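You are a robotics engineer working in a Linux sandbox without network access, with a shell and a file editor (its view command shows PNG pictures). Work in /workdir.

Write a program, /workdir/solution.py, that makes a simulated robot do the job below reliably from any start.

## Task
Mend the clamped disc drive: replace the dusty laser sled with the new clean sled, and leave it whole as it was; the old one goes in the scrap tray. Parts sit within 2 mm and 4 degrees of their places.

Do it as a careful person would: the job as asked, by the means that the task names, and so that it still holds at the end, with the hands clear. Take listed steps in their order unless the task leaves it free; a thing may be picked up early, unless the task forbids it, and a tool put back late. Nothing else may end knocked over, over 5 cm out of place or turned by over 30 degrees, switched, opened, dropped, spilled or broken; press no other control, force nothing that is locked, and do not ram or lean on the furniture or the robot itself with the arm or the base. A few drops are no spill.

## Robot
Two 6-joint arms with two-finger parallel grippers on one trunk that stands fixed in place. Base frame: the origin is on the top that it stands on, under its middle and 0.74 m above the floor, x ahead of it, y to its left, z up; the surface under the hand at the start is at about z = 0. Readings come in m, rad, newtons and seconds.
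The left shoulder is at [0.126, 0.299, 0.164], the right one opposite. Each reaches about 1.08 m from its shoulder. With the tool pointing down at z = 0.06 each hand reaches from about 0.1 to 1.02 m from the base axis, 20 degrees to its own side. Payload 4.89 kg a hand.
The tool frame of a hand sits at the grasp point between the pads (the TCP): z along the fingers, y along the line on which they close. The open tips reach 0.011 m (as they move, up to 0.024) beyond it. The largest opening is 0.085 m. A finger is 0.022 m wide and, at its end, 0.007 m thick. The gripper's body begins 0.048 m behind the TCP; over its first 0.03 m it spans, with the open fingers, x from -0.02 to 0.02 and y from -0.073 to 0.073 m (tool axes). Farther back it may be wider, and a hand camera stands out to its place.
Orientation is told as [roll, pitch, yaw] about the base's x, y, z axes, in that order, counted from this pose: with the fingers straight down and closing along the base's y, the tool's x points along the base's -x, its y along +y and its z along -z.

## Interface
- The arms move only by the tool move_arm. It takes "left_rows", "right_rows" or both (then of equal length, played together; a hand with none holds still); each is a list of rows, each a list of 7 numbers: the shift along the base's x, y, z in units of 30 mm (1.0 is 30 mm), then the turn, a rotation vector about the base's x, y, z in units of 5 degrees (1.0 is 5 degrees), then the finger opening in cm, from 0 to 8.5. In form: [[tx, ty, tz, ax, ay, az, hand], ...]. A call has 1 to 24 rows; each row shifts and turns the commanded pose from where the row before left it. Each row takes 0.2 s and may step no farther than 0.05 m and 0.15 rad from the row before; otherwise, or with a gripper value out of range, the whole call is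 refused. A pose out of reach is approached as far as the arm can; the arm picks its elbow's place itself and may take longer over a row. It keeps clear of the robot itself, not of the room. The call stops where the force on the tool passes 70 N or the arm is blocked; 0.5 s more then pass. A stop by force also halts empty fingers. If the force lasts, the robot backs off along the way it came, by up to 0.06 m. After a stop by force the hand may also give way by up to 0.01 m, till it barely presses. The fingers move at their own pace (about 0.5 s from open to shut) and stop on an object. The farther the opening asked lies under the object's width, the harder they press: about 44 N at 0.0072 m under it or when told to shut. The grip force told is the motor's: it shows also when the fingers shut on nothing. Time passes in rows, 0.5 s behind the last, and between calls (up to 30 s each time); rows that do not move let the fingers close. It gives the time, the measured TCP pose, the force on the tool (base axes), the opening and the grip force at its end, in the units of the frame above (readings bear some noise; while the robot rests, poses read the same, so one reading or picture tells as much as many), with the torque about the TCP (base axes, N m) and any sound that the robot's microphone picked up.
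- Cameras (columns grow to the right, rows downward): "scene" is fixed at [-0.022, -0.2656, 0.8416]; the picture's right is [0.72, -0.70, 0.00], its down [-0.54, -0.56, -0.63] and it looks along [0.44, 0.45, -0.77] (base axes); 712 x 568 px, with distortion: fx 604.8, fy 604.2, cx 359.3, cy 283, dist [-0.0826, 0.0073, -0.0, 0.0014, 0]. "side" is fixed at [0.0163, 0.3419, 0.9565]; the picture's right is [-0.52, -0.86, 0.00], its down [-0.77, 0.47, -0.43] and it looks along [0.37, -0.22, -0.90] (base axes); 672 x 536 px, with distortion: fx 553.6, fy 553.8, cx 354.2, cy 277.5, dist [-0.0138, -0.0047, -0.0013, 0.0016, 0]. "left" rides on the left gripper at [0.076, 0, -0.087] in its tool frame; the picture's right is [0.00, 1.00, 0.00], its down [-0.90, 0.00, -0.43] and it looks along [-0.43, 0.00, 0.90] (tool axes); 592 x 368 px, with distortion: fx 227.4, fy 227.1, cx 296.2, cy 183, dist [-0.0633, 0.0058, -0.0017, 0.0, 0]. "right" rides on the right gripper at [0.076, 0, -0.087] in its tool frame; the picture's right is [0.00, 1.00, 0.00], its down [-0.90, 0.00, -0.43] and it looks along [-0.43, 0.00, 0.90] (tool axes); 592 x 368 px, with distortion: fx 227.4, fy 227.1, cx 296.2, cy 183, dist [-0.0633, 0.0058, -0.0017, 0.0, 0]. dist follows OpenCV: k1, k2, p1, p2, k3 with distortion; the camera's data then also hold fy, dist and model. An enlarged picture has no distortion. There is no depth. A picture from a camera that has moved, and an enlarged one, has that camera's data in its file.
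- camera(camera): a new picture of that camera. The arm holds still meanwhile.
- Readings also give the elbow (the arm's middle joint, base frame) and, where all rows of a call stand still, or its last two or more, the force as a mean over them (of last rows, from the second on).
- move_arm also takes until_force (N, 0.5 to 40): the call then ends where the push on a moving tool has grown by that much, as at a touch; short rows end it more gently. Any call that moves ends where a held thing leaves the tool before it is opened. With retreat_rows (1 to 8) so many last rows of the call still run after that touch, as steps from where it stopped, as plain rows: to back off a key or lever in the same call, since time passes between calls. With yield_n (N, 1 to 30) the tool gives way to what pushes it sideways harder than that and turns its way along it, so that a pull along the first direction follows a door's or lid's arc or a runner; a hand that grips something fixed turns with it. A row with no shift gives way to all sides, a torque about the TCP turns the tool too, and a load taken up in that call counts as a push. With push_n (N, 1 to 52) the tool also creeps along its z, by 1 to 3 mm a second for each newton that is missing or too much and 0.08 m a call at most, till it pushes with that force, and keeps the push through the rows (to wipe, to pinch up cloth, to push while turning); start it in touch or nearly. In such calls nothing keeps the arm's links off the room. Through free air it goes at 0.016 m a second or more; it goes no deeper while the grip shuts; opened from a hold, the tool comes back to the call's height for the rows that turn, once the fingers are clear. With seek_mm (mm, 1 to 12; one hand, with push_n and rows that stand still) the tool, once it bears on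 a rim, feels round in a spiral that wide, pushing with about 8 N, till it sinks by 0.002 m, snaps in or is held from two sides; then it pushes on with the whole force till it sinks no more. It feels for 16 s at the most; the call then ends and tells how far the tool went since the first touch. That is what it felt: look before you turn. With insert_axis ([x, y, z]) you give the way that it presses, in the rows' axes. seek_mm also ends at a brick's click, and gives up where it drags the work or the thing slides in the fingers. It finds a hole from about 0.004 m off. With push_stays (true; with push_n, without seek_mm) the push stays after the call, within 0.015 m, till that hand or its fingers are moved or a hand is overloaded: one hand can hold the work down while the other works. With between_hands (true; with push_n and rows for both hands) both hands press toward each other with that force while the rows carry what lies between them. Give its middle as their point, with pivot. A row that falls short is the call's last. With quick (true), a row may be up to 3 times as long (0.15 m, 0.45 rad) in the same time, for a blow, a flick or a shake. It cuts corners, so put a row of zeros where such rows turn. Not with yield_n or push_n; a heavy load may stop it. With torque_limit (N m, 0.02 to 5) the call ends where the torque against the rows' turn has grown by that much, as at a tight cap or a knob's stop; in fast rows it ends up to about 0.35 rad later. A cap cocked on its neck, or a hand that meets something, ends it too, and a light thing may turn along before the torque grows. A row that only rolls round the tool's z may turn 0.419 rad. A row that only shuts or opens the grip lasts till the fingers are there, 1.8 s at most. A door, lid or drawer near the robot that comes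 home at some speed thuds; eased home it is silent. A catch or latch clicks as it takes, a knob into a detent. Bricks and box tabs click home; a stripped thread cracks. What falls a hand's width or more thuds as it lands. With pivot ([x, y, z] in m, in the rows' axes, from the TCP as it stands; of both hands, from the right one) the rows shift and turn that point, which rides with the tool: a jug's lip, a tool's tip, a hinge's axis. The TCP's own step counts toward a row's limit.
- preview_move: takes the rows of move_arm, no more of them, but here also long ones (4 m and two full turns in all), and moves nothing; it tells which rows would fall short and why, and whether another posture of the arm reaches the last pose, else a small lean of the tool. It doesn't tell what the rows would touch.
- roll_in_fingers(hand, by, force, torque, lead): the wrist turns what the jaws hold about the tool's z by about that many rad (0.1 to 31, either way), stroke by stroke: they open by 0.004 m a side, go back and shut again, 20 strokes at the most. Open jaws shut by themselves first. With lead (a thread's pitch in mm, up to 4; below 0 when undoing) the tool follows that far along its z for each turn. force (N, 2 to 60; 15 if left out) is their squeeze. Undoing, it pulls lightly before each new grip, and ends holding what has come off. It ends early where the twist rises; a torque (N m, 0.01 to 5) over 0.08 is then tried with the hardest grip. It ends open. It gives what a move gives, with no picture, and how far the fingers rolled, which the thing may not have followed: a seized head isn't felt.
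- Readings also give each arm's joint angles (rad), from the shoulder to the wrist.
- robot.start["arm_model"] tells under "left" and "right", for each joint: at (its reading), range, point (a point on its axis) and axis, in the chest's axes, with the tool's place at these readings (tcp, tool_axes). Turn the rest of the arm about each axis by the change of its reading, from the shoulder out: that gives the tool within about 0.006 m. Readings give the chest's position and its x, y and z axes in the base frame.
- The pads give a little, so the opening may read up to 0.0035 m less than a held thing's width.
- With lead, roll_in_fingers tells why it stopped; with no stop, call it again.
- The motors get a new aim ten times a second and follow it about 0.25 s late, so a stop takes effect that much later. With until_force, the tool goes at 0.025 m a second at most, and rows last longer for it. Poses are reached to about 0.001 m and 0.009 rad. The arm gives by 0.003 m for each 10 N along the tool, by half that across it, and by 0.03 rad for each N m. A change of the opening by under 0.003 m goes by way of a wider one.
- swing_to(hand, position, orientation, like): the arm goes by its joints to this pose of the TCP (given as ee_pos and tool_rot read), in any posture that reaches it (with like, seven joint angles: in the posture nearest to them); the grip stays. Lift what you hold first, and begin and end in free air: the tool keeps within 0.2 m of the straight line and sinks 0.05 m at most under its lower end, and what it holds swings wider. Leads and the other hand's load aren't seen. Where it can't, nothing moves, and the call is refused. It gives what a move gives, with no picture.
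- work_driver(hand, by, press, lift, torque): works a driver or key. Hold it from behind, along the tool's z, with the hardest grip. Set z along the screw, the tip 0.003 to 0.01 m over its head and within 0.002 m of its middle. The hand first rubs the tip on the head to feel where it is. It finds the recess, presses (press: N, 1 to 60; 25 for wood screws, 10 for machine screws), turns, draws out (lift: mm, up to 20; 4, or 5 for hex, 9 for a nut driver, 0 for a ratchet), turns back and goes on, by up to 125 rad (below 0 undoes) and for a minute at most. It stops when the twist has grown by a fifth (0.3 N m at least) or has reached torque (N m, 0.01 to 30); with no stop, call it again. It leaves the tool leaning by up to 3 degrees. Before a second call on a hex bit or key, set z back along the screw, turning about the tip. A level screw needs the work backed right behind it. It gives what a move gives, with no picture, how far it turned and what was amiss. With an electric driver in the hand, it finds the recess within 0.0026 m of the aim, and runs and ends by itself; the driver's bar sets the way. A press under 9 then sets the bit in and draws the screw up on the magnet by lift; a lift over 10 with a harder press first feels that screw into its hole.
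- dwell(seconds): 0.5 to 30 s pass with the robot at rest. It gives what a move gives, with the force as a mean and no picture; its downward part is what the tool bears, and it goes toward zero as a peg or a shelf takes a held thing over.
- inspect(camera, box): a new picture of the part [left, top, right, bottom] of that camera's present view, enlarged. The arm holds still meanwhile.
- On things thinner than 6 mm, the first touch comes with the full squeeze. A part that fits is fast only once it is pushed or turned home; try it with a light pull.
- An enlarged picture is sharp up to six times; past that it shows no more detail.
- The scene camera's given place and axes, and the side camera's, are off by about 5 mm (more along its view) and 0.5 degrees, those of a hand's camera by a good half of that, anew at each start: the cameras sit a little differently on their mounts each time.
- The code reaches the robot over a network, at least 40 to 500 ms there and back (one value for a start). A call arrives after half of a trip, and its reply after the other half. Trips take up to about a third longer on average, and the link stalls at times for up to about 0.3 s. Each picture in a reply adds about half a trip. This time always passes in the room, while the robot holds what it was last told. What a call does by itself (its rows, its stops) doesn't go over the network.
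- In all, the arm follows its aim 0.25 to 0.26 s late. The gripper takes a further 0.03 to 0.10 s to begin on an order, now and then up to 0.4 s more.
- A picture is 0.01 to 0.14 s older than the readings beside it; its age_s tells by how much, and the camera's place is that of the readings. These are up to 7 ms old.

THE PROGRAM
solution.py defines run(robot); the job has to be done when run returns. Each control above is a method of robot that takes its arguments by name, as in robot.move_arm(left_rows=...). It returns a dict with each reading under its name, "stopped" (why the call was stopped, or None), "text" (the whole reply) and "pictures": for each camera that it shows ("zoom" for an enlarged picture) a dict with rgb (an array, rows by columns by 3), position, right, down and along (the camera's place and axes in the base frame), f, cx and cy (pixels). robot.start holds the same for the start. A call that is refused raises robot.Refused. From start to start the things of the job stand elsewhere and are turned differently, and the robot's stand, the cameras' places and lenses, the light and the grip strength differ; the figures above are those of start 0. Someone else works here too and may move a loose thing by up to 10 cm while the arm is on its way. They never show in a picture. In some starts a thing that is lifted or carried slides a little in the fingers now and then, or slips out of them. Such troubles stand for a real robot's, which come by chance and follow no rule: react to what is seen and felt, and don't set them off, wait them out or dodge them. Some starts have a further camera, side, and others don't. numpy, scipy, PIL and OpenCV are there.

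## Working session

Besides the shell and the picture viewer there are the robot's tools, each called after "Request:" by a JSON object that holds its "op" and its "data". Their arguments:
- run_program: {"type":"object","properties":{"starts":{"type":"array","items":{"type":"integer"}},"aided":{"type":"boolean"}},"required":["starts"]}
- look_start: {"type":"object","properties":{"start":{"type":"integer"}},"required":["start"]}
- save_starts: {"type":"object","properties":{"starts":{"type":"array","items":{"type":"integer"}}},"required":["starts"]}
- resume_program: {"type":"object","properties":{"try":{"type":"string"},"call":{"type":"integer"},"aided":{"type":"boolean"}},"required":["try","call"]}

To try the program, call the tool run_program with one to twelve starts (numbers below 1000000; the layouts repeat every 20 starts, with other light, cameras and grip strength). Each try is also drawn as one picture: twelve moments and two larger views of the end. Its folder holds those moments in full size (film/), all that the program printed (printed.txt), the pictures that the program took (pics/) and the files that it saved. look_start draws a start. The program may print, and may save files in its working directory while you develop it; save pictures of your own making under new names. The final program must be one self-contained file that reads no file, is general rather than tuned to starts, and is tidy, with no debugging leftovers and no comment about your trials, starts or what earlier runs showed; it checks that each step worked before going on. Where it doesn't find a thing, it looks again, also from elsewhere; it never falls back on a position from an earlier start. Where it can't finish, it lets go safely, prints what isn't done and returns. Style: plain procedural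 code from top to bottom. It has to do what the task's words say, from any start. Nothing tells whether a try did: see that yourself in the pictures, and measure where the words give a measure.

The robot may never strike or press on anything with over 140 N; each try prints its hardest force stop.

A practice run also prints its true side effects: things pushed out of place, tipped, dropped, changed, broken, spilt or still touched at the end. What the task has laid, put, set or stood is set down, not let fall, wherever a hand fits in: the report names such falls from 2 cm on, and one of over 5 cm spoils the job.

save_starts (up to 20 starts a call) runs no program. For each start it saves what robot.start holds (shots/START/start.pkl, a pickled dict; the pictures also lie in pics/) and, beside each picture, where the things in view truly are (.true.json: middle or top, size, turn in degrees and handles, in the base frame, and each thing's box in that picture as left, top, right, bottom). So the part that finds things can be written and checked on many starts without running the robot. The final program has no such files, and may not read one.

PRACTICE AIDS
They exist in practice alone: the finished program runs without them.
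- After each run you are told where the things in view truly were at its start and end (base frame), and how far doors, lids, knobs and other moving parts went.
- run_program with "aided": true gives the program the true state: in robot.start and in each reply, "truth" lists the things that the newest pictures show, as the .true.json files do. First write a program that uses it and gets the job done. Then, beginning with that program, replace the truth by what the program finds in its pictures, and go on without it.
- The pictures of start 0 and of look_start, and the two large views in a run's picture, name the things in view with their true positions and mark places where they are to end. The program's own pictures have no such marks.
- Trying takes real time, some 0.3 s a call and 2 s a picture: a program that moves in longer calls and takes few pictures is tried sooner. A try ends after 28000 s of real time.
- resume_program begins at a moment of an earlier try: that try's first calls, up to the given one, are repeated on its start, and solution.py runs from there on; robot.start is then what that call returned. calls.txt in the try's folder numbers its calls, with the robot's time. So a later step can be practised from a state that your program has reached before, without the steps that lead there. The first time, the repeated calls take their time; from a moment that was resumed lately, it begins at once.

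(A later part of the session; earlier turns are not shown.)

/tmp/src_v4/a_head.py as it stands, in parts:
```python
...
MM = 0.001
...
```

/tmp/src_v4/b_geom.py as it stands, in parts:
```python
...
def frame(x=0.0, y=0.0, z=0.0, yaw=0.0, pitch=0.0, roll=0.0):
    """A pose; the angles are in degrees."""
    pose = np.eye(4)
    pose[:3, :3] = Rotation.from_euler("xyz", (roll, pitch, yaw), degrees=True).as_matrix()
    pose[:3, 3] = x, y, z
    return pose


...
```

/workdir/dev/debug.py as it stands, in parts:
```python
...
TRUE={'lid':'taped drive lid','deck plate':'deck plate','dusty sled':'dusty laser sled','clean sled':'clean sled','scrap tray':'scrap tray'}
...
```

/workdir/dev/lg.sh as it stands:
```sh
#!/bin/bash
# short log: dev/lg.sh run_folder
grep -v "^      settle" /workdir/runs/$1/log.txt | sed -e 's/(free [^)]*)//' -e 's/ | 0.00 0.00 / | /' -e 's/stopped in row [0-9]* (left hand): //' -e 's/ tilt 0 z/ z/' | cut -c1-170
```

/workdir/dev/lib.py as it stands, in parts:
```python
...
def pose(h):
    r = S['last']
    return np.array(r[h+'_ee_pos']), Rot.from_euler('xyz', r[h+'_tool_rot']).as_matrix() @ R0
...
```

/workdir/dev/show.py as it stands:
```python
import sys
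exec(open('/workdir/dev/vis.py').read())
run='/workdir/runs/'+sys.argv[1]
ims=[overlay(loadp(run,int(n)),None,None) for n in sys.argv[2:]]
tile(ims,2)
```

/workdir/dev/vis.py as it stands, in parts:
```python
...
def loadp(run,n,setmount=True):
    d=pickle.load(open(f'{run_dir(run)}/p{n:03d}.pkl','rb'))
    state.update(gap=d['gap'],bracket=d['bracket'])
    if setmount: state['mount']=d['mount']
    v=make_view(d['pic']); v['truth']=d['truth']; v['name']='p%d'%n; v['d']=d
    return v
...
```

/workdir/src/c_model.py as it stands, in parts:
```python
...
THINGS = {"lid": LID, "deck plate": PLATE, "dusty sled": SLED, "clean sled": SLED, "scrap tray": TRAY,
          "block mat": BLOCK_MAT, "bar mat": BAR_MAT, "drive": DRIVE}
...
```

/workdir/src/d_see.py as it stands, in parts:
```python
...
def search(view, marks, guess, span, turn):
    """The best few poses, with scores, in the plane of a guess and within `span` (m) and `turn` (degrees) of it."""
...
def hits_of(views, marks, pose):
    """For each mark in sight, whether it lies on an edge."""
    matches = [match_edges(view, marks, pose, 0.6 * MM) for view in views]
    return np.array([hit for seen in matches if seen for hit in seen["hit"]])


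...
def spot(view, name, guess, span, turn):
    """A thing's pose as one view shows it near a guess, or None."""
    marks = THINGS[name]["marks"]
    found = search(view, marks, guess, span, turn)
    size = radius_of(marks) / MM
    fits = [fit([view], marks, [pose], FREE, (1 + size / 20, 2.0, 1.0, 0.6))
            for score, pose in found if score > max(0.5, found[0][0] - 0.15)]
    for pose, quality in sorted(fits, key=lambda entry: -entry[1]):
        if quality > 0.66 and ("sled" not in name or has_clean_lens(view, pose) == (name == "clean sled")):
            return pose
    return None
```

```bash
cd /workdir; dev/lg.sh 023_start14 | grep -v "^      q\|sight .* None\|LOST" | cut -c1-160 | sed -n '/^PLAN clean/,$p' | sed -e 's/clean sled/sled/; s/the held thing left.*/LEFT/' | head -120
```

```text
PLAN sled t 359.8 #255 pv 2 hand  0.00 0.00 6.33 ->  0.00 0.00 -0.11 54 to 319.24 322.62 29.49 | -0.11
sled: it is no longer where it was
  measure sled p63 FAILED  q 0.00   TRUE [0.326, -0.077] yaw 7.0 z [0.003, 0.009]
  sight sled p65 326.68 -76.89 7.53 | 0.37 -0.31 6.60 q 1.00
  measure sled p67 326.61 -76.93 7.06 | 6.53  q 1.00 1.00 J1.00 J1.00   TRUE [0.326, -0.077] yaw 7.0 z [0.003, 0.009]
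PLAN sled t 385.9 #273 pv 2 hand  0.00 0.00 6.53 ->  0.00 0.00 -0.11 54 to 319.24 322.62 29.49 | -0.11
    #285 [0.3265, -0.0764, 0.0236] F [-0.2, 0.5, 0.0] gap 0.0539 [] TOUCH
  picked p68 gap 0.0418 lacking -1.1 q 1.00
    #293 [0.3247, 0.043, 0.0709] F [0.4, -0.3, -0.5] gap 0.033 [] LEFT
sled: it slipped out of the fingers
  measure sled p69 FAILED  q    TRUE [0.334, -0.068] yaw 5.0 tilt 90 z [0.003, 0.027]
  fallen sled p84 389.96 -17.56 29.67 | 146.72 86.82 146.90 T92   TRUE [0.334, -0.068] yaw 5.0 tilt 90 z [0.003, 0.027] 
PLAN sled t 469.3 #323 pv 2 hand  1.75 -2.34 0.07 ->  -0.00 -5.00 89.88 54 to 299.80 13.05 24.05 | -89.88 90.00 0.00
sled: the fingers didn't close on it
  fallen sled p90 408.13 -22.86 10.44 | 178.98 9.48 -0.86 T170   TRUE [0.334, -0.068] yaw 5.0 tilt 90 z [0.003, 0.027] 
Moving the lid: the lid is in the way of the sled.
  measure lid p92 420.91 -29.07 16.63 | -0.07  q 0.99 0.98 J0.99 J0.98   TRUE [0.421, -0.03] yaw 0.0 z [0.013, 0.036]
PLAN lid t 573.2 #362 pv 2 hand  0.00 0.00 89.93 ->  0.00 0.00 89.89 22 to 355.74 322.55 34.69 | -0.11
  picked p93 gap 0.0027 lacking 0.0 q 1.00
    #383 [0.364, 0.2989, 0.0874] F [0.3, 0.6, -0.5] gap 0.0001 [] TEST DROP
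lid: it slipped out of the fingers
  measure lid p94 FAILED  q 0.20   TRUE [0.369, 0.235] yaw -1.0 tilt 21 z [0.0, 0.069]
  sight lid p96 368.83 237.95 26.69 | 20.48 0.14 -0.84 q 1.00
  measure lid p98 368.76 238.11 26.71 | 20.41 -0.05 -0.88  q 0.99 1.00 J0.86   TRUE [0.369, 0.235] yaw -1.0 tilt 21 z [0.0, 0.069]
PLAN lid t 623.6 #397 pv 2 hand  -0.05 -20.41 89.13 ->  0.00 0.00 89.89 22 to 355.74 322.55 34.69 | -0.11
    #409 [0.3716, 0.2285, 0.0514] F [0.2, -0.7, 1.0] gap 0.0221 [] TOUCH
  picked p99 gap 0.0029 lacking -0.0 q 0.96
    #417 [0.3652, 0.2757, 0.1192] F [0.5, 0.1, 0.0] gap 0.0 [] TEST DROP
lid: it slipped out of the fingers
  measure lid p100 FAILED  q    TRUE [0.364, 0.214] yaw -4.0 tilt 16 z [0.0, 0.06]
  sight lid p102 363.96 216.35 22.65 | 15.66 0.99 -4.05 q 1.00
  measure lid p104 363.73 216.00 22.09 | 15.37 0.77 -4.15  q 0.98 1.00 J0.99   TRUE [0.364, 0.214] yaw -4.0 tilt 16 z [0.0, 0.06]
PLAN lid t 671.6 #431 pv 2 hand  0.80 -15.36 85.64 ->  0.00 0.00 89.89 22 to 355.74 322.55 34.69 | -0.11
    #439 [0.3664, 0.2088, 0.048] F [-0.4, 0.1, 1.3] gap 0.0219 [] TOUCH
  picked p105 gap 0.0028 lacking -0.3 q 0.92
  in hand p106 change -0.57 0.07 0.81 | 0.36 -0.07 -0.11 q 1.00 1.00 0.52 0.25   TRUE [0.356, 0.323] yaw 0.0 z [0.081, 0.104]
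  in hand p107 change -0.02 0.01 0.02 | -0.04 -0.04 -0.01 q 1.00 1.00 0.51 0.43   TRUE [0.356, 0.322] yaw 0.0 z [0.04, 0.064]
    #458 [0.3595, 0.3223, 0.0626] F [-1.8, -1.2, 0.0] gap 0.003 [] TOUCH
    #460 [0.3598, 0.3225, 0.0625] F [-3.4, -2.9, 6.3] gap 0.003 [] 
    #461 [0.3597, 0.3223, 0.0625] F [-3.8, -1.0, 5.7] gap 0.003 [] 
    #462 [0.3594, 0.3218, 0.0616] F [-4.8, -0.9, 9.4] gap 0.003 ['heard: snap'] 
  set down True miss -0.56 -0.81 0.11 | 0.03 0.18 0.17
  measure lid p109 355.84 322.65 34.23 | 0.05  q 0.98 0.99 J0.97 J0.97   TRUE [0.356, 0.322] yaw 0.0 z [0.031, 0.054]
The lid sits 0.5 mm and 0.2 degrees from its place.
  fallen sled p114 FAILED   TRUE [0.334, -0.068] yaw 5.0 tilt 90 z [0.003, 0.027] 
  measure sled p115 FAILED  q    TRUE [0.334, -0.068] yaw 5.0 tilt 90 z [0.003, 0.027]
  fallen sled p124 FAILED   TRUE [0.334, -0.068] yaw 5.0 tilt 90 z [0.003, 0.027] 
  fallen sled p172 FAILED   TRUE [0.334, -0.068] yaw 5.0 tilt 90 z [0.003, 0.027] 
  fallen sled p177 FAILED   TRUE [0.334, -0.068] yaw 5.0 tilt 90 z [0.003, 0.027] 
  fallen sled p182 527.56 43.62 14.43 | -111.99 20.84 90.72 T110   TRUE [0.334, -0.068] yaw 5.0 tilt 90 z [0.003, 0.027] 
PLAN sled t 1020.4 #589 pv 2 hand  -28.72 42.25 -19.51 ->  0.00 -22.00 -0.12 35 to 299.79 10.55 12.05 | 180.00 0.00 89.88
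    #590 [0.5467, 0.0584, 0.1155] F [-4.5, 0.4, 6.3] gap 0.0356 [] the arm was blocked (hand on something outside); the commanded p
sled: the arm was stopped: the arm was blocked (hand on something outside); the commanded pose is now the measured one
    #591 [0.5466, 0.0584, 0.1158] F [-3.5, 1.0, 5.0] gap 0.0356 [] 
    #592 [0.5466, 0.0584, 0.1158] F [-4.2, 1.0, 5.1] gap 0.0356 [] 
  fallen sled p187 576.07 62.45 13.36 | 61.72 33.17 74.02 T66   TRUE [0.334, -0.068] yaw 5.0 tilt 90 z [0.003, 0.027] 
PLAN sled t 1072.9 #607 pv 4 hand  -34.31 13.93 -25.31 ->  -0.00 -45.00 -0.12 35 to 299.79 10.55 17.05 | 89.88
    #608 [0.5899, 0.0862, 0.1222] F [-7.7, 5.5, 15.7] gap 0.0346 [] 
    #609 [0.5907, 0.0863, 0.1241] F [-5.2, 2.7, 8.2] gap 0.0346 [] TOUCH
sled: the hand met something on the way down
    #610 [0.5906, 0.0864, 0.1242] F [-4.5, -0.4, 8.9] gap 0.0346 [] 
    #611 [0.5906, 0.0864, 0.1242] F [-4.5, 0.2, 10.4] gap 0.0346 [] 
  fallen sled p192 573.55 57.70 17.74 | 37.08 -63.48 138.90 T69   TRUE [0.334, -0.068] yaw 5.0 tilt 90 z [0.003, 0.027] 
PLAN sled t 1122.4 #625 pv 3 hand  -15.62 -1.64 -6.57 ->  -0.00 20.00 89.88 54 to 299.80 13.05 24.05 | -90.12 -90.00 0.00
    #627 [0.5715, 0.0693, 0.0823] F [-0.2, -1.1, 2.2] gap 0.0543 [] TOUCH
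sled: the hand met something on the way down
    #628 [0.5719, 0.0688, 0.0824] F [-4.0, 0.0, 2.1] gap 0.0543 [] 
  fallen sled p197 574.19 58.58 16.35 | -42.57 62.02 -47.18 T69   TRUE [0.334, -0.068] yaw 5.0 tilt 90 z [0.003, 0.027] 
PLAN sled t 1179.5 #642 pv 2 hand  -18.51 -1.30 -7.70 ->  -0.00 20.00 89.88 54 to 299.80 13.05 24.05 | -89.88 90.00 0.00
    #644 [0.5745, 0.0721, 0.0888] F [-0.4, -0.8, 0.9] gap 0.054 [] TOUCH
sled: the hand met something on the way down
  fallen sled p202 553.29 67.49 9.42 | -154.20 56.68 25.27 T119   TRUE [0.334, -0.068] yaw 5.0 tilt 90 z [0.003, 0.027] 
PLAN sled t 1228.1 #660 pv 3 hand  14.06 -10.31 0.71 ->  0.00 20.00 89.88 54 to 299.79 8.05 24.05 | 90.12 90.00 0.00
sled: it is no longer where it was
  fallen sled p208 571.16 53.52 11.70 | 120.72 33.63 -71.68 T115   TRUE [0.334, -0.068] yaw 5.0 tilt 90 z [0.003, 0.027] 
PLAN sled t 1279.3 #679 pv 2 hand  34.46 11.85 26.35 ->  -0.00 -45.00 -0.12 35 to 299.79 10.55 12.05 | -180.00 0.00 -90.12
    #680 [0.5876, 0.0304, 0.1206] F [-6.2, 3.0, 10.6] gap 0.0349 [] 
    #681 [0.5884, 0.0302, 0.1215] F [-3.8, 1.4, 6.0] gap 0.0349 [] TOUCH
sled: the hand met something on the way down
    #682 [0.5884, 0.0302, 0.1216] F [-4.1, 0.5, 6.9] gap 0.0349 [] 
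    #683 [0.5884, 0.0302, 0.1216] F [-4.4, 2.3, 7.0] gap 0.0349 [] 
  fallen sled p213 FAILED   TRUE [0.334, -0.068] yaw 5.0 tilt 90 z [0.003, 0.027] 
  measure sled p214 FAILED  q    TRUE [0.334, -0.068] yaw 5.0 tilt 90 z [0.003, 0.027]
  fallen sled p228 FAILED   TRUE [0.334, -0.068] yaw 5.0 tilt 90 z [0.003, 0.027] 
  sight sled p261 353.69 324.21 18.37 | -25.36 -37.11 -163.14 q 0.67 0.39 0.48
  fallen sled p266 342.74 321.97 28.66 | 178.01 13.49 -2.57 T166   TRUE [0.334, -0.068] yaw 5.0 tilt 90 z [0.003, 0.027] 
Stopped: the lid is in the way of the sled. Not done: fit the clean sled; put back the deck plate; shut the lid.
```

View /workdir/runs/023_start14/film.png

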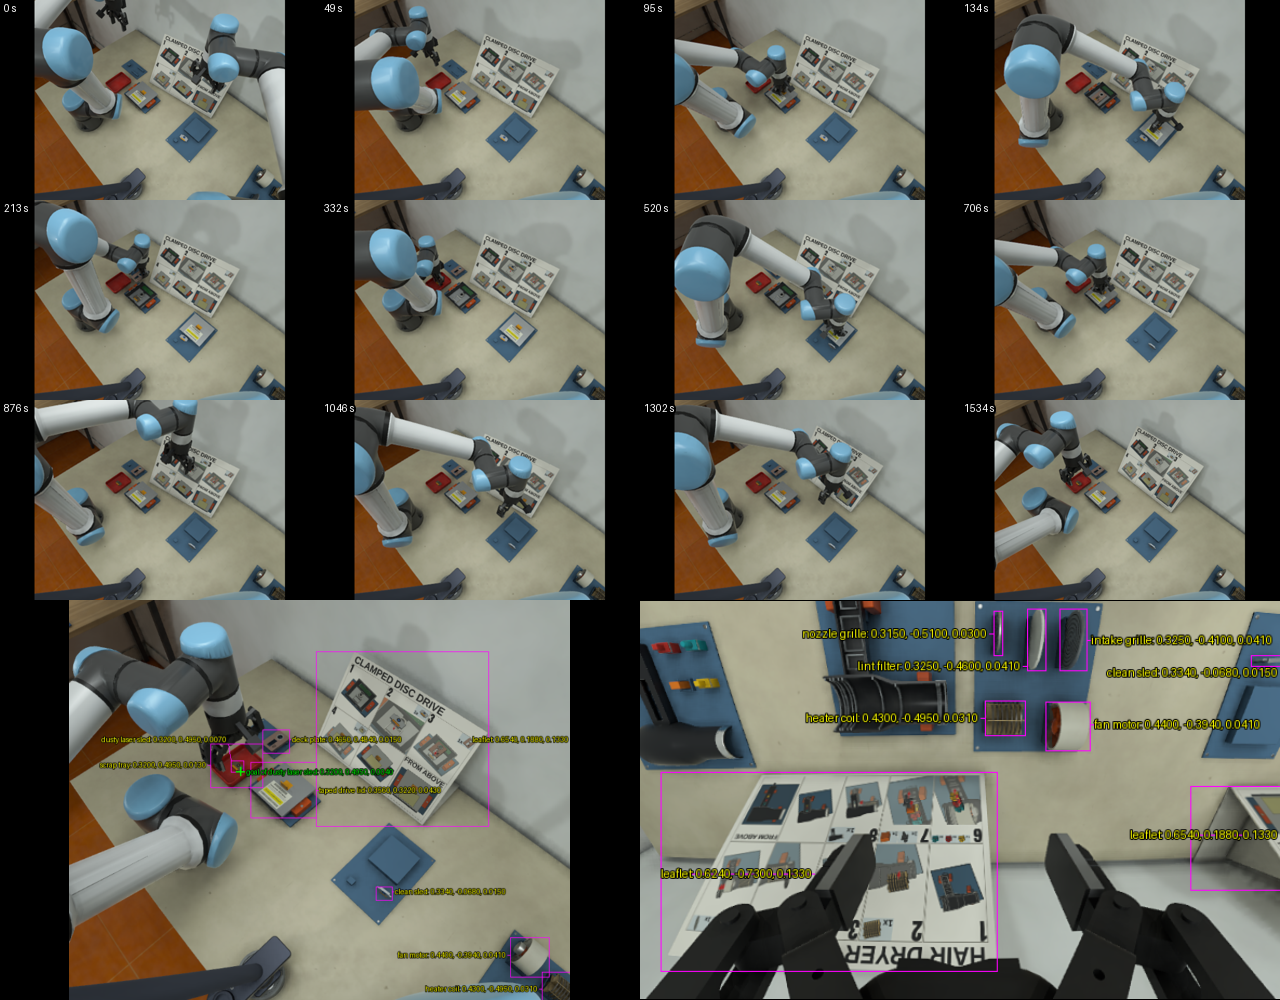

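```bash
cd /workdir; python3 - <<'E'
import re,glob,numpy as np
print('fallen results')
for f in sorted(glob.glob('runs/02[2-9]*/log.txt')):
    L=open(f).read().split('\n')
    for i,l in enumerate(L):
        m=re.match(r'\s+fallen ([a-z ]+) p(\d+) (FAILED|[-\d. ]+\|[-\d. ]+T\d+)\s*(TRUE \[([-\d., ]+)\].*tilt (\d+))?',l)
        if m:
            qs=[float(q[1:]) for q in L[i+1].split() if q[0]=='J'][-19:]
            if m.group(3)=='FAILED' or not m.group(5): continue
            p=np.array([float(x) for x in m.group(3).split()[:2]])/1e3; t=np.array(eval(m.group(5)))
            print(f.split('/')[1],m.group(1),m.group(2),'OK   ' if np.linalg.norm(p-t)<0.008 else 'FALSE',m.group(3).split()[-1],m.group(6),sorted(qs)[::-1][:4])
print('slips')
for f in sorted(glob.glob('runs/0*/log.txt')):
    L=open(f).read().split('\n')
    for i,l in enumerate(L):
        if 'held thing left' in l:
            p=np.array(eval(re.search(r'\[.*?\]',l).group(0)))
            for k in L[i+1:i+8]:
                m=re.search(r'TRUE \[([-\d., ]+)\] yaw \S+ tilt (\d+)',k)
                if m: t=np.array(eval(m.group(1))); print(f.split('/')[1],L[i+1][:11],p,t,'lag %.0f'%(1e3*np.linalg.norm(p[:2]-t)),'tilt',m.group(2)); break
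E
```

```text
fallen results
022_start1 clean sled 61 OK    T90 90 [0.82, 0.76, 0.76, 0.62]
022_start1 clean sled 67 OK    T179 180 [0.88, 0.88, 0.88, 0.88]
022_start1 clean sled 85 OK    T179 180 [0.93, 0.92, 0.91, 0.9]
022_start1 clean sled 91 OK    T179 180 [0.87, 0.87, 0.87, 0.87]
022_start1 clean sled 97 OK    T87 90 [0.91, 0.9, 0.86, 0.76]
022_start1 deck plate 115 OK    T89 90 [0.85, 0.74, 0.64, 0.64]
022_start1 deck plate 134 OK    T179 180 [0.98, 0.98, 0.98, 0.85]
022_start1 deck plate 139 OK    T179 180 [0.99, 0.99, 0.99, 0.84]
022_start6 deck plate 51 OK    T33 34 [0.71, 0.52, 0.51, 0.5]
022_start6 clean sled 64 OK    T90 90 [0.68, 0.65, 0.65, 0.48]
022_start6 clean sled 70 OK    T179 180 [0.83, 0.82, 0.82, 0.82]
022_start6 clean sled 85 OK    T178 180 [0.82, 0.82, 0.82, 0.82]
022_start6 clean sled 91 OK    T175 180 [0.83, 0.81, 0.81, 0.46]
022_start6 clean sled 103 OK    T179 180 [0.83, 0.82, 0.82, 0.82]
022_start6 clean sled 116 OK    T89 90 [0.68, 0.6, 0.6, 0.57]
022_start6 deck plate 131 OK    T89 90 [0.75, 0.67, 0.57, 0.57]
022_start6 deck plate 150 OK    T179 180 [0.93, 0.93, 0.93, 0.82]
022_start6 deck plate 155 OK    T179 180 [0.85, 0.82, 0.79, 0.76]
022_start6 deck plate 174 OK    T179 180 [0.93, 0.93, 0.93, 0.82]
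022_start6 deck plate 209 OK    T179 180 [0.77, 0.74, 0.66, 0.64]
022_start6 deck plate 215 OK    T179 180 [0.91, 0.91, 0.8, 0.8]
022_start6 deck plate 221 OK    T90 90 [0.76, 0.63, 0.6, 0.59]
022_start8 clean sled 56 OK    T89 90 [0.74, 0.73, 0.7, 0.69]
022_start8 clean sled 62 OK    T179 180 [0.86, 0.85, 0.84, 0.84]
022_start8 clean sled 76 OK    T178 180 [0.8, 0.8, 0.8, 0.8]
022_start8 clean sled 82 OK    T179 180 [0.83, 0.83, 0.83, 0.83]
022_start8 clean sled 88 OK    T89 90 [0.73, 0.69, 0.69, 0.55]
022_start8 clean sled 96 OK    T90 90 [0.75, 0.66, 0.66, 0.55]
022_start8 deck plate 118 OK    T90 90 [0.81, 0.69, 0.63, 0.62]
022_start8 deck plate 127 OK    T90 90 [0.79, 0.7, 0.62, 0.62]
022_start8 deck plate 132 OK    T89 90 [0.84, 0.73, 0.64, 0.6]
023_start14 clean sled 84 FALSE T92 90 [0.59, 0.57, 0.55, 0.54]
023_start14 clean sled 90 FALSE T170 90 [0.77, 0.77, 0.55, 0.54]
023_start14 clean sled 182 FALSE T110 90 [0.65, 0.63, 0.62, 0.61]
023_start14 clean sled 187 FALSE T66 90 [0.79, 0.76, 0.73, 0.73]
023_start14 clean sled 192 FALSE T69 90 [0.83, 0.82, 0.8, 0.8]
023_start14 clean sled 197 FALSE T69 90 [0.83, 0.82, 0.79, 0.79]
023_start14 clean sled 202 FALSE T119 90 [0.68, 0.67, 0.64, 0.62]
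023_start14 clean sled 208 FALSE T115 90 [0.78, 0.78, 0.77, 0.76]
023_start14 clean sled 266 FALSE T166 90 [0.7, 0.7, 0.68, 0.64]
023_start16 deck plate 67 OK    T166 166 [0.94, 0.82, 0.82, 0.82]
023_start16 deck plate 73 OK    T89 90 [0.87, 0.7, 0.65, 0.64]
023_start6 dusty sled 64 OK    T66 67 [0.85, 0.6, 0.58, 0.57]
023_start8 dusty sled 84 OK    T178 180 [0.74, 0.73, 0.73, 0.72]
023_start8 dusty sled 91 OK    T178 180 [0.85, 0.85, 0.85, 0.85]
023_start8 dusty sled 99 OK    T178 180 [0.86, 0.85, 0.85, 0.85]
023_start8 dusty sled 107 OK    T179 180 [0.89, 0.89, 0.89, 0.88]
023_start8 dusty sled 115 OK    T179 180 [0.98, 0.97, 0.97, 0.97]
023_start8 dusty sled 159 OK    T179 180 [0.97, 0.96, 0.96, 0.96]
slips
015_start12 lid: it sli [0.3806 0.0963 0.0867] [0.359 0.203] lag 109 tilt 2
015_start12 clean sled: [ 0.299  -0.0903  0.0426] [ 0.3  -0.09] lag 1 tilt 0
016_start11 deck plate: [0.388  0.2905 0.0732] [0.391 0.309] lag 19 tilt 45
016_start15 lid: it sli [ 0.398  -0.033   0.0864] [0.372 0.08 ] lag 116 tilt 19
016_start15 deck plate: [0.3357 0.1723 0.0725] [0.334 0.175] lag 3 tilt 3
016_start16 lid: it sli [0.3936 0.1354 0.0862] [0.408 0.037] lag 99 tilt 9
016_start17 deck plate: [0.43   0.3371 0.0742] [0.448 0.341] lag 18 tilt 13
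017_start17 lid: it sli [ 0.4085 -0.0563  0.0874] [0.388 0.046] lag 104 tilt 0
021_start1 deck plate: [0.4653 0.3769 0.117 ] [0.466 0.363] lag 14 tilt 13
021_start6 deck plate: [0.4656 0.3778 0.0929] [0.455 0.293] lag 85 tilt 175
022_start1 clean sled: [ 0.3003 -0.1213  0.0736] [ 0.296 -0.121] lag 4 tilt 0
022_start6 deck plate: [0.4442 0.3566 0.0754] [0.385 0.315] lag 72 tilt 34
022_start6 clean sled: [ 0.3007 -0.0911  0.0463] [ 0.301 -0.085] lag 6 tilt 180
022_start6 clean sled: [ 0.3    -0.0739  0.0667] [ 0.3   -0.088] lag 14 tilt 90
023_start11 deck plate: [0.3345 0.2222 0.0751] [0.334 0.223] lag 1 tilt 0
023_start14 clean sled: [0.3247 0.043  0.0709] [ 0.334 -0.068] lag 111 tilt 90
023_start16 deck plate: [0.4661 0.5025 0.0763] [0.466 0.511] lag 9 tilt 9
023_start16 lid: it sli [0.3979 0.1111 0.0881] [0.412 0.011] lag 101 tilt 4
```

```bash
cd /workdir; dev/lg.sh 023_start16 | grep -v "^      q\|sight .* None\|LOST" | cut -c1-150 | sed -e 's/clean sled/sled/; s/deck plate/plate/; s/the held thing left.*/LEFT/' | grep -n "" | grep -B4 -A1 "met something" | sed -n 1,90p
```

```text
36:  sight plate p47 366.57 358.76 40.69 | 3.94 -0.55 0.91 q 1.00
37:  measure plate p49 366.61 358.63 40.76 | 4.11 -0.62 0.90  q 0.87 1.00 J0.93   TRUE [0.366, 0.359] yaw 1.0 tilt 5 z [0.031, 0.044]
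38:PLAN plate t 210.9 #174 pv 2 hand  4.11 -0.62 0.90 ->  0.00 0.00 -0.25 64 to 465.79 484.60 18.70 | -0.25
39:    #182 [0.3587, 0.3573, 0.0558] F [0.4, 0.5, 1.2] gap 0.0639 [] TOUCH
40:plate: the fingers met something on the way down
41:  measure plate p52 366.57 358.66 41.14 | 4.33 -0.28 0.88  q 0.84 0.87 1.00 J0.93   TRUE [0.366, 0.359] yaw 1.0 tilt 5 z [0.031, 0.044]
42:PLAN plate t 231.7 #192 pv 2 hand  4.36 -6.27 0.42 ->  -0.00 -6.00 -0.25 64 to 465.79 484.60 18.70 | -0.25
43:    #204 [0.3648, 0.3573, 0.0569] F [-0.1, 0.2, 0.4] gap 0.064 [] TOUCH
44:plate: the fingers met something on the way down
45:  measure plate p55 366.53 358.57 40.95 | 4.23 -0.50 0.89  q 0.83 0.87 1.00 J0.93   TRUE [0.366, 0.359] yaw 1.0 tilt 5 z [0.031, 0.044]
--
64:  sight plate p77 466.65 511.72 14.15 | -9.33 -0.18 -1.43 q 1.00
65:  measure plate p79 466.90 511.30 14.30 | -9.53 -0.20 -1.33  q 1.00 1.00 J1.00   TRUE [0.466, 0.511] yaw -1.0 tilt 9 z [0.003, 0.019]
66:PLAN plate t 485.5 #364 pv 2 hand  -9.53 -0.20 -1.33 ->  0.00 0.00 -0.25 64 to 465.79 484.60 18.70 | -0.25
67:    #373 [0.4666, 0.5135, 0.0288] F [0.7, -2.1, 0.8] gap 0.064 [] TOUCH
68:plate: the fingers met something on the way down
69:  measure plate p82 466.89 511.37 14.43 | -9.60 -0.03 -1.38  q 0.99 1.00 1.00 J1.00   TRUE [0.466, 0.511] yaw -1.0 tilt 9 z [0.003, 0.019]
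70:PLAN plate t 508.8 #383 pv 2 hand  -9.65 -5.95 -0.38 ->  -0.00 -6.00 -0.25 64 to 465.79 484.60 18.70 | -0.25
71:    #389 [0.4646, 0.5139, 0.0312] F [-0.1, -1.1, -0.2] gap 0.0641 [] TOUCH
72:plate: the fingers met something on the way down
73:  measure plate p85 466.91 511.51 14.05 | -9.43 -0.41 -1.30  q 0.99 0.99 1.00 J1.00   TRUE [0.466, 0.511] yaw -1.0 tilt 9 z [0.003, 0.019]
74:PLAN plate t 528.9 #399 pv 2 hand  -9.48 5.51 -2.29 ->  0.00 6.00 -0.25 64 to 465.79 484.60 18.70 | -0.25
75:    #407 [0.4697, 0.5137, 0.0298] F [0.4, -1.6, 0.9] gap 0.0641 [] TOUCH
76:plate: the fingers met something on the way down
77:  measure plate p88 466.62 511.45 14.81 | -9.73 0.07 -1.44  q 0.99 1.00 1.00 J0.96   TRUE [0.466, 0.511] yaw -1.0 tilt 9 z [0.003, 0.019]
78:PLAN plate t 552.0 #417 pv 2 hand  -9.73 0.07 -1.44 ->  0.00 0.00 -0.25 64 to 465.79 484.60 18.70 | -0.25
79:    #423 [0.4589, 0.5147, 0.0317] F [-0.7, -0.6, 1.4] gap 0.0638 [] TOUCH
80:plate: the fingers met something on the way down
81:  measure plate p91 466.97 511.53 14.48 | -9.59 -0.07 -1.37  q 1.00 1.00 1.00 J1.00   TRUE [0.466, 0.511] yaw -1.0 tilt 9 z [0.003, 0.019]
--
121:  sight plate p123 365.72 360.48 41.00 | 5.51 0.23 0.26 q 0.87
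122:  measure plate p125 366.24 360.42 40.05 | 5.87 -0.48 0.38  q 0.87 1.00 J0.93   TRUE [0.366, 0.361] yaw 1.0 tilt 6 z [0.03, 0.044]
123:PLAN plate t 828.4 #634 pv 2 hand  5.90 5.49 1.00 ->  0.00 6.00 -0.25 64 to 465.79 484.60 18.70 | -0.25
124:    #645 [0.3601, 0.3581, 0.0565] F [-0.6, 1.0, 1.9] gap 0.0645 [] TOUCH
125:plate: the fingers met something on the way down
126:  measure plate p128 366.06 360.57 40.10 | 5.93 -0.38 0.36  q 0.85 0.87 1.00 J0.93   TRUE [0.366, 0.361] yaw 1.0 tilt 6 z [0.03, 0.044]
127:PLAN plate t 852.9 #655 pv 2 hand  5.93 -0.38 0.36 ->  0.00 0.00 -0.25 64 to 465.79 484.60 18.70 | -0.25
128:    #667 [0.3502, 0.3585, 0.0566] F [-0.7, 0.1, 0.3] gap 0.0647 [] TOUCH
129:plate: the fingers met something on the way down
130:  measure plate p131 366.00 360.46 40.29 | 5.96 -0.27 0.34  q 0.83 0.87 1.00 J0.93   TRUE [0.366, 0.361] yaw 1.0 tilt 6 z [0.03, 0.044]
131:PLAN plate t 878.0 #677 pv 2 hand  6.00 -6.24 -0.29 ->  -0.00 -6.00 -0.25 64 to 465.79 484.60 18.70 | -0.25
132:    #687 [0.3556, 0.3586, 0.0577] F [0.0, -0.1, 0.6] gap 0.0643 [] TOUCH
133:plate: the fingers met something on the way down
134:  measure plate p134 366.12 360.46 40.32 | 6.03 -0.24 0.34  q 0.81 0.87 1.00 J0.93   TRUE [0.366, 0.361] yaw 1.0 tilt 6 z [0.03, 0.044]
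135:PLAN plate t 900.8 #697 pv 2 hand  6.20 -13.17 -1.05 ->  0.00 -13.00 -0.25 64 to 465.79 484.60 18.70 | -0.25
136:    #703 [0.3612, 0.3581, 0.0588] F [-0.3, -0.1, 0.5] gap 0.0642 [] TOUCH
137:plate: the fingers met something on the way down
138:  measure plate p137 366.00 360.52 40.39 | 6.01 -0.30 0.33  q 0.77 0.87 1.00 J0.93   TRUE [0.366, 0.361] yaw 1.0 tilt 6 z [0.03, 0.044]
139:PLAN plate t 919.2 #713 pv 2 hand  6.04 5.67 0.96 ->  0.00 6.00 -0.25 64 to 465.79 484.60 18.70 | -0.25
140:    #721 [0.3522, 0.3586, 0.0576] F [0.6, 0.6, 0.2] gap 0.0645 [] TOUCH
141:plate: the fingers met something on the way down
142:  measure plate p140 366.11 360.54 40.42 | 5.89 -0.20 0.34  q 0.85 0.87 1.00 J0.93   TRUE [0.366, 0.361] yaw 1.0 tilt 6 z [0.03, 0.044]
143:PLAN plate t 940.0 #731 pv 2 hand  5.93 -6.16 -0.28 ->  -0.00 -6.00 -0.25 64 to 465.79 484.60 18.70 | -0.25
144:    #744 [0.3474, 0.358, 0.0565] F [0.6, 0.4, 1.1] gap 0.0643 [] TOUCH
145:plate: the fingers met something on the way down
146:  measure plate p143 366.05 360.57 40.46 | 6.03 -0.27 0.32  q 0.84 0.87 1.00 J0.92   TRUE [0.366, 0.361] yaw 1.0 tilt 6 z [0.03, 0.044]
147:PLAN plate t 965.8 #754 pv 2 hand  6.18 12.66 1.71 ->  0.00 13.00 -0.25 64 to 465.79 484.60 18.70 | -0.25
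148:    #762 [0.363, 0.3588, 0.0563] F [0.1, 0.9, 0.6] gap 0.064 [] TOUCH
149:plate: the fingers met something on the way down
150:  measure plate p146 366.11 360.55 40.29 | 5.74 -0.30 0.35  q 0.86 0.87 1.00 J0.93   TRUE [0.366, 0.361] yaw 1.0 tilt 6 z [0.03, 0.044]
151:PLAN plate t 986.7 #772 pv 2 hand  5.90 -13.23 -0.98 ->  0.00 -13.00 -0.25 64 to 465.79 484.60 18.70 | -0.25
152:    #784 [0.3528, 0.3586, 0.0571] F [-3.0, -0.5, 4.6] gap 0.065 [] 
153:    #785 [0.3529, 0.3585, 0.0572] F [0.8, -0.6, 2.7] gap 0.0644 [] TOUCH
154:plate: the fingers met something on the way down
155:  measure plate p149 366.02 360.58 40.47 | 6.08 -0.25 0.33  q 0.79 0.87 1.00 J0.91   TRUE [0.366, 0.361] yaw 1.0 tilt 6 z [0.03, 0.044]
```

```bash
cd /workdir; grep -h "picked" runs/01[5-9]*/log.txt runs/02*/log.txt | awk '{print $4, $6}' | awk '$2<-0.9||$2>0.9' | sort | uniq -c | sort -k2,2 -k3,3n | head -40
cat > dev/t20.py <<'E'
exec(open('/workdir/dev/vis.py').read())
import re
for f in sorted(glob.glob('/workdir/runs/02[2-9]*/log.txt')):
    for l in open(f):
        m=re.match(r'\s+fallen ([a-z ]+) p(\d+) ([-\d. ]+)\|([-\d. ]+)T\d+\s*(TRUE \[([-\d., ]+)\].*tilt (\d+))?',l)
        if m and m.group(5):
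            p=[float(x)/1e3 for x in m.group(3).split()]; r=[float(x) for x in m.group(4).split()]; pose=frame(*p,*r[::-1])
            ok=norm(np.array(p[:2])-eval(m.group(6)))<0.008; n=int(m.group(2))
            vs=[loadp(f[:-8],k) for k in range(n-4,n+1)]; marks=THINGS[m.group(1)]['edges']
            def sh(d):
                k=marks.copy(); k[:,:3]+=d*MM*k[:,3:6]; return hits_of(vs,k,pose).mean()
            q=sh(0); o=[sh(d) for d in (-1.3,-2.7,1.3,2.7)]
            t=np.mean([hits_of(vs,marks,pose@frame(*(1.6*MM*np.array(s)))).mean() for s in ((1,1,1),(-1,-1,1),(1,-1,-1),(-1,1,-1))])
            print(f.split('/')[3],m.group(1)[:5],n,'OK   ' if ok else 'FALSE',m.group(7),'%.2f'%q,np.round(o,2),'%.2f'%t,' d: %.2f %.2f %.2f'%(q-o[0],q-np.mean(o),q-t))
E
python3 dev/t20.py 2>/dev/null
```

```text
      1 0.0025 0.98
      1 0.0025 0.99
      1 0.0026 0.95
      1 0.0026 0.96
      2 0.0026 0.97
      1 0.0026 0.98
      1 0.0026 0.99
      1 0.0026 1.00
      1 0.0027 0.91
      3 0.0027 0.96
      2 0.0027 0.98
      2 0.0027 0.99
      1 0.0027 1.00
      1 0.0028 0.91
      1 0.0028 0.94
      1 0.0028 0.96
      1 0.0028 0.97
      3 0.0028 0.98
      5 0.0028 0.99
      2 0.0028 1.00
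      1 0.0029 0.91
      1 0.0029 0.97
      1 0.0029 0.99
      1 0.003 0.98
      1 0.003 0.99
      1 0.003 1.00
      2 0.0031 0.99
      1 0.0238 1.00
      1 0.0418 -1.1
      2 0.0418 1.00
      1 0.0419 -1.0
     10 0.0419 1.00
      2 0.042 0.99
     11 0.042 1.00
      2 0.0421 0.99
     10 0.0421 1.00
      1 0.0422 0.95
      2 0.0422 1.00
      3 0.0423 0.99
      3 0.0423 1.00
022_start1 clean 61 OK    90 0.82 [0.41 0.37 0.4  0.29] 0.34  d: 0.41 0.45 0.48
022_start1 clean 67 OK    180 0.88 [0.47 0.34 0.5  0.36] 0.36  d: 0.41 0.46 0.52
022_start1 clean 85 OK    180 0.93 [0.47 0.24 0.64 0.5 ] 0.46  d: 0.45 0.47 0.47
022_start1 clean 91 OK    180 0.87 [0.47 0.3  0.44 0.36] 0.33  d: 0.40 0.48 0.54
022_start1 clean 97 OK    90 0.86 [0.39 0.38 0.54 0.35] 0.32  d: 0.47 0.45 0.54
022_start1 deck  115 OK    90 0.85 [0.56 0.39 0.42 0.34] 0.29  d: 0.28 0.42 0.55
022_start1 deck  134 OK    180 0.98 [0.44 0.48 0.18 0.41] 0.42  d: 0.53 0.60 0.55
022_start1 deck  139 OK    180 0.99 [0.43 0.41 0.2  0.4 ] 0.42  d: 0.56 0.63 0.57
022_start6 deck  51 OK    34 0.71 [0.21 0.1  0.29 0.18] 0.31  d: 0.51 0.52 0.40
022_start6 clean 64 OK    90 0.68 [0.44 0.31 0.43 0.26] 0.32  d: 0.24 0.32 0.36
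022_start6 clean 70 OK    180 0.83 [0.52 0.28 0.39 0.23] 0.30  d: 0.31 0.47 0.53
022_start6 clean 85 OK    180 0.82 [0.52 0.28 0.63 0.41] 0.47  d: 0.30 0.36 0.35
022_start6 clean 91 OK    180 0.83 [0.5  0.34 0.52 0.46] 0.42  d: 0.34 0.38 0.42
022_start6 clean 103 OK    180 0.82 [0.51 0.29 0.38 0.24] 0.31  d: 0.31 0.47 0.51
022_start6 clean 116 OK    90 0.68 [0.38 0.28 0.37 0.25] 0.31  d: 0.30 0.36 0.37
022_start6 deck  131 OK    90 0.75 [0.5  0.32 0.41 0.29] 0.26  d: 0.24 0.37 0.49
022_start6 deck  150 OK    180 0.93 [0.36 0.39 0.27 0.3 ] 0.39  d: 0.57 0.60 0.54
022_start6 deck  155 OK    180 0.85 [0.42 0.41 0.33 0.35] 0.41  d: 0.43 0.47 0.43
022_start6 deck  174 OK    180 0.93 [0.39 0.38 0.25 0.34] 0.42  d: 0.54 0.59 0.51
022_start6 deck  209 OK    180 0.77 [0.44 0.4  0.37 0.24] 0.44  d: 0.32 0.40 0.33
022_start6 deck  215 OK    180 0.91 [0.38 0.42 0.23 0.26] 0.41  d: 0.53 0.59 0.50
022_start6 deck  221 OK    90 0.76 [0.52 0.33 0.43 0.29] 0.26  d: 0.23 0.37 0.50
022_start8 clean 56 OK    90 0.74 [0.51 0.31 0.46 0.3 ] 0.33  d: 0.23 0.34 0.41
022_start8 clean 62 OK    180 0.86 [0.57 0.28 0.46 0.39] 0.42  d: 0.28 0.43 0.43
022_start8 clean 76 OK    180 0.80 [0.57 0.3  0.51 0.35] 0.42  d: 0.23 0.37 0.38
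022_start8 clean 82 OK    180 0.83 [0.59 0.34 0.49 0.37] 0.39  d: 0.24 0.39 0.44
022_start8 clean 88 OK    90 0.73 [0.5  0.35 0.43 0.32] 0.32  d: 0.23 0.33 0.41
022_start8 clean 96 OK    90 0.75 [0.46 0.31 0.38 0.31] 0.33  d: 0.29 0.38 0.42
022_start8 deck  118 OK    90 0.81 [0.59 0.36 0.45 0.33] 0.30  d: 0.23 0.38 0.51
022_start8 deck  127 OK    90 0.79 [0.55 0.37 0.51 0.29] 0.34  d: 0.24 0.36 0.45
022_start8 deck  132 OK    90 0.84 [0.57 0.37 0.43 0.3 ] 0.31  d: 0.26 0.42 0.52
023_start14 clean 84 FALSE 90 0.58 [0.49 0.5  0.56 0.42] 0.45  d: 0.09 0.09 0.14
023_start14 clean 90 FALSE 90 0.77 [0.65 0.62 0.63 0.72] 0.67  d: 0.12 0.12 0.11
023_start14 clean 182 FALSE 90 0.65 [0.65 0.63 0.5  0.37] 0.53  d: -0.01 0.11 0.11
023_start14 clean 187 FALSE 90 0.73 [0.43 0.78 0.54 0.23] 0.52  d: 0.30 0.24 0.21
023_start14 clean 192 FALSE 90 0.83 [0.35 0.82 0.55 0.16] 0.55  d: 0.49 0.36 0.28
023_start14 clean 197 FALSE 90 0.83 [0.37 0.84 0.5  0.14] 0.49  d: 0.45 0.36 0.33
023_start14 clean 202 FALSE 90 0.62 [0.55 0.62 0.56 0.45] 0.49  d: 0.07 0.07 0.13
023_start14 clean 208 FALSE 90 0.78 [0.32 0.79 0.55 0.25] 0.49  d: 0.46 0.30 0.29
023_start14 clean 266 FALSE 90 0.71 [0.66 0.59 0.63 0.62] 0.63  d: 0.05 0.08 0.08
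023_start16 deck  67 OK    166 0.94 [0.46 0.4  0.31 0.35] 0.48  d: 0.48 0.56 0.46
023_start16 deck  73 OK    90 0.87 [0.53 0.28 0.45 0.28] 0.26  d: 0.34 0.48 0.61
023_start6 dusty 64 OK    67 0.85 [0.23 0.31 0.3  0.25] 0.32  d: 0.63 0.58 0.53
023_start8 dusty 84 OK    180 0.74 [0.38 0.27 0.54 0.39] 0.36  d: 0.36 0.34 0.37
023_start8 dusty 91 OK    180 0.85 [0.45 0.32 0.58 0.45] 0.40  d: 0.40 0.40 0.45
023_start8 dusty 99 OK    180 0.86 [0.42 0.3  0.57 0.42] 0.37  d: 0.44 0.43 0.48
023_start8 dusty 107 OK    180 0.89 [0.43 0.34 0.58 0.5 ] 0.42  d: 0.46 0.42 0.47
023_start8 dusty 115 OK    180 0.98 [0.48 0.36 0.59 0.4 ] 0.39  d: 0.49 0.52 0.58
023_start8 dusty 159 OK    180 0.96 [0.47 0.37 0.6  0.39] 0.38  d: 0.50 0.51 0.58
```

```bash
cd /workdir; dev/lg.sh 023_start8 | grep -v "^      q\|sight .* None\|LOST" | cut -c1-150 | sed -n '/^PLAN dusty/,/^PLAN clean/p' | sed -e 's/dusty sled/sled/; s/the held thing left.*/LEFT/'; grep -h "picked" runs/01[5-9]*/log.txt runs/02*/log.txt | grep lacking | awk '{print $4, $6}' | awk '$2<-0.9||$2>0.9' | grep -v " 1.00\| 0.9" | sort | head -20;  python3 dev/show.py 023_start8 92 100 108 107
```

```text
PLAN sled t 284.4 #274 pv 23 hand  -0.00 6.00 0.13 ->  0.00 6.00 0.00 54 to 303.34 198.08 8.64 | 0.00
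    #290 [0.2714, 0.3731, 0.0465] F [-0.1, -0.6, 0.9] gap 0.0544 [] TOUCH
  picked p63 gap 0.0422 lacking -0.6 q 0.99
    #305 [0.2875, 0.2851, 0.073] F [-1.0, -0.1, -0.6] gap 0.033 [] TEST DROP
sled: it slipped out of the fingers
  measure sled p64 FAILED  q    TRUE [0.279, 0.331] yaw 0.0 tilt 16 z [0.023, 0.04]
  sight sled p67 279.02 332.32 33.13 | -15.87 -0.52 0.21 q 1.00 1.00
  measure sled p69 278.76 332.43 32.18 | -14.83 -1.07 0.52  q 1.00 1.00 J1.00   TRUE [0.279, 0.331] yaw 0.0 tilt 16 z [0.023, 0.04]
  measure scrap tray p71 303.48 197.93 23.51 | -22.58  q 1.00 1.00 1.00 J1.00 J1.00   TRUE [0.303, 0.198] yaw 157.0 z [0.0, 0.025]
PLAN sled t 350.6 #484 pv 162 hand  1.07 -1.83 -89.52 ->  0.00 13.00 -90.00 35 to 303.48 197.93 8.31 | 0.00
  picked p72 gap 0.024 lacking 0.0 q 0.97
    #501 [0.2986, 0.2092, 0.0852] F [0.7, 0.2, -0.4] gap 0.0149 [] TEST DROP
sled: it slipped out of the fingers
  measure sled p73 FAILED  q    TRUE [0.325, 0.263] yaw 72.0 tilt 180 z [0.0, 0.006]
  fallen sled p84 325.20 263.18 -1.18 | -179.58 1.31 72.45 T178   TRUE [0.325, 0.263] yaw 72.0 tilt 180 z [0.0, 0.006] 
  measure scrap tray p86 303.50 198.07 23.72 | 157.41  q 1.00 1.00 1.00 J1.00 J1.00   TRUE [0.303, 0.198] yaw 157.0 z [0.0, 0.025]
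PLAN sled t 470.5 #531 pv 2 hand  0.43 -11.69 72.35 ->  -0.00 -13.00 -90.00 54 to 303.50 198.07 3.52 | 180.00 0.00 -90.00
    #533 [0.3228, 0.2536, 0.0464] F [0.3, -0.6, 3.1] gap 0.0543 [] TOUCH
sled: the hand met something on the way down
  fallen sled p91 325.22 263.26 -1.21 | 179.91 1.28 -108.07 T178   TRUE [0.325, 0.263] yaw 72.0 tilt 180 z [0.0, 0.006] 
  measure scrap tray p93 303.30 197.51 23.44 | 1.38 -0.16 -22.52  q 1.00 1.00 1.00 J1.00   TRUE [0.303, 0.198] yaw 157.0 z [0.0, 0.025]
PLAN sled t 527.7 #553 pv 2 hand  0.09 -14.28 71.91 ->  0.00 -13.00 90.00 49 to 303.48 197.83 3.24 | 180.00 0.00 -90.00
sled: it is no longer where it was
  fallen sled p99 325.36 263.26 -1.37 | -179.34 1.23 -107.75 T178   TRUE [0.325, 0.263] yaw 72.0 tilt 180 z [0.0, 0.006] 
  measure scrap tray p101 303.12 197.42 23.51 | 1.50 -0.01 -22.51  q 1.00 1.00 1.00 J1.00   TRUE [0.303, 0.198] yaw 157.0 z [0.0, 0.025]
PLAN sled t 582.3 #576 pv 2 hand  -0.68 -14.23 72.41 ->  0.00 -13.00 90.00 49 to 303.28 197.78 3.31 | 180.00 0.00 -90.00
sled: it is no longer where it was
  fallen sled p107 325.20 263.34 -1.40 | 180.00 -0.90 71.81 T179   TRUE [0.325, 0.263] yaw 72.0 tilt 180 z [0.0, 0.006] 
  measure scrap tray p109 302.87 196.51 23.39 | -1.54 0.10 157.95  q 1.00 1.00 1.00 J1.00   TRUE [0.303, 0.197] yaw 158.0 z [0.0, 0.025]
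PLAN sled t 638.8 #599 pv 2 hand  -0.00 5.10 71.81 ->  0.00 6.00 -90.00 49 to 303.05 196.88 3.19 | 180.00 0.00 -90.00
    #609 [0.3239, 0.2594, 0.0219] F [0.1, 0.3, 0.2] gap 0.0491 [] TOUCH
  picked p110 gap 0.0419 lacking -1.0 q 0.94
    #625 [0.3032, 0.2005, 0.0281] F [0.8, -0.3, -0.1] gap 0.0419 [] TOUCH
  set down True miss -0.34 -0.23 0.10 | -0.00 -0.02 0.30
  fallen sled p115 303.88 197.24 2.97 | 179.56 0.34 90.07 T179   TRUE [0.304, 0.197] yaw -90.0 tilt 180 z [0.004, 0.01] 
  measure scrap tray p117 303.07 197.04 23.85 | -22.04  q 1.00 1.00 1.00 J1.00 J1.00   TRUE [0.303, 0.197] yaw 158.0 z [0.0, 0.025]
  measure clean sled p119 250.00 60.26 17.58 | 0.23  q 1.00 1.00 J0.80 J0.77   TRUE [0.25, 0.06] yaw 0.0 z [0.013, 0.019]
PLAN clean sled t 731.9 #665 pv 16 hand  -0.00 6.00 0.23 ->  0.00 6.00 0.09 54 to 269.51 371.92 29.47 | 0.09
0.0418 -1.1
0.0419 -1.0
0.052 -1.4
0.052 -1.6
0.052 -2.0
0.0522 -1.1
```

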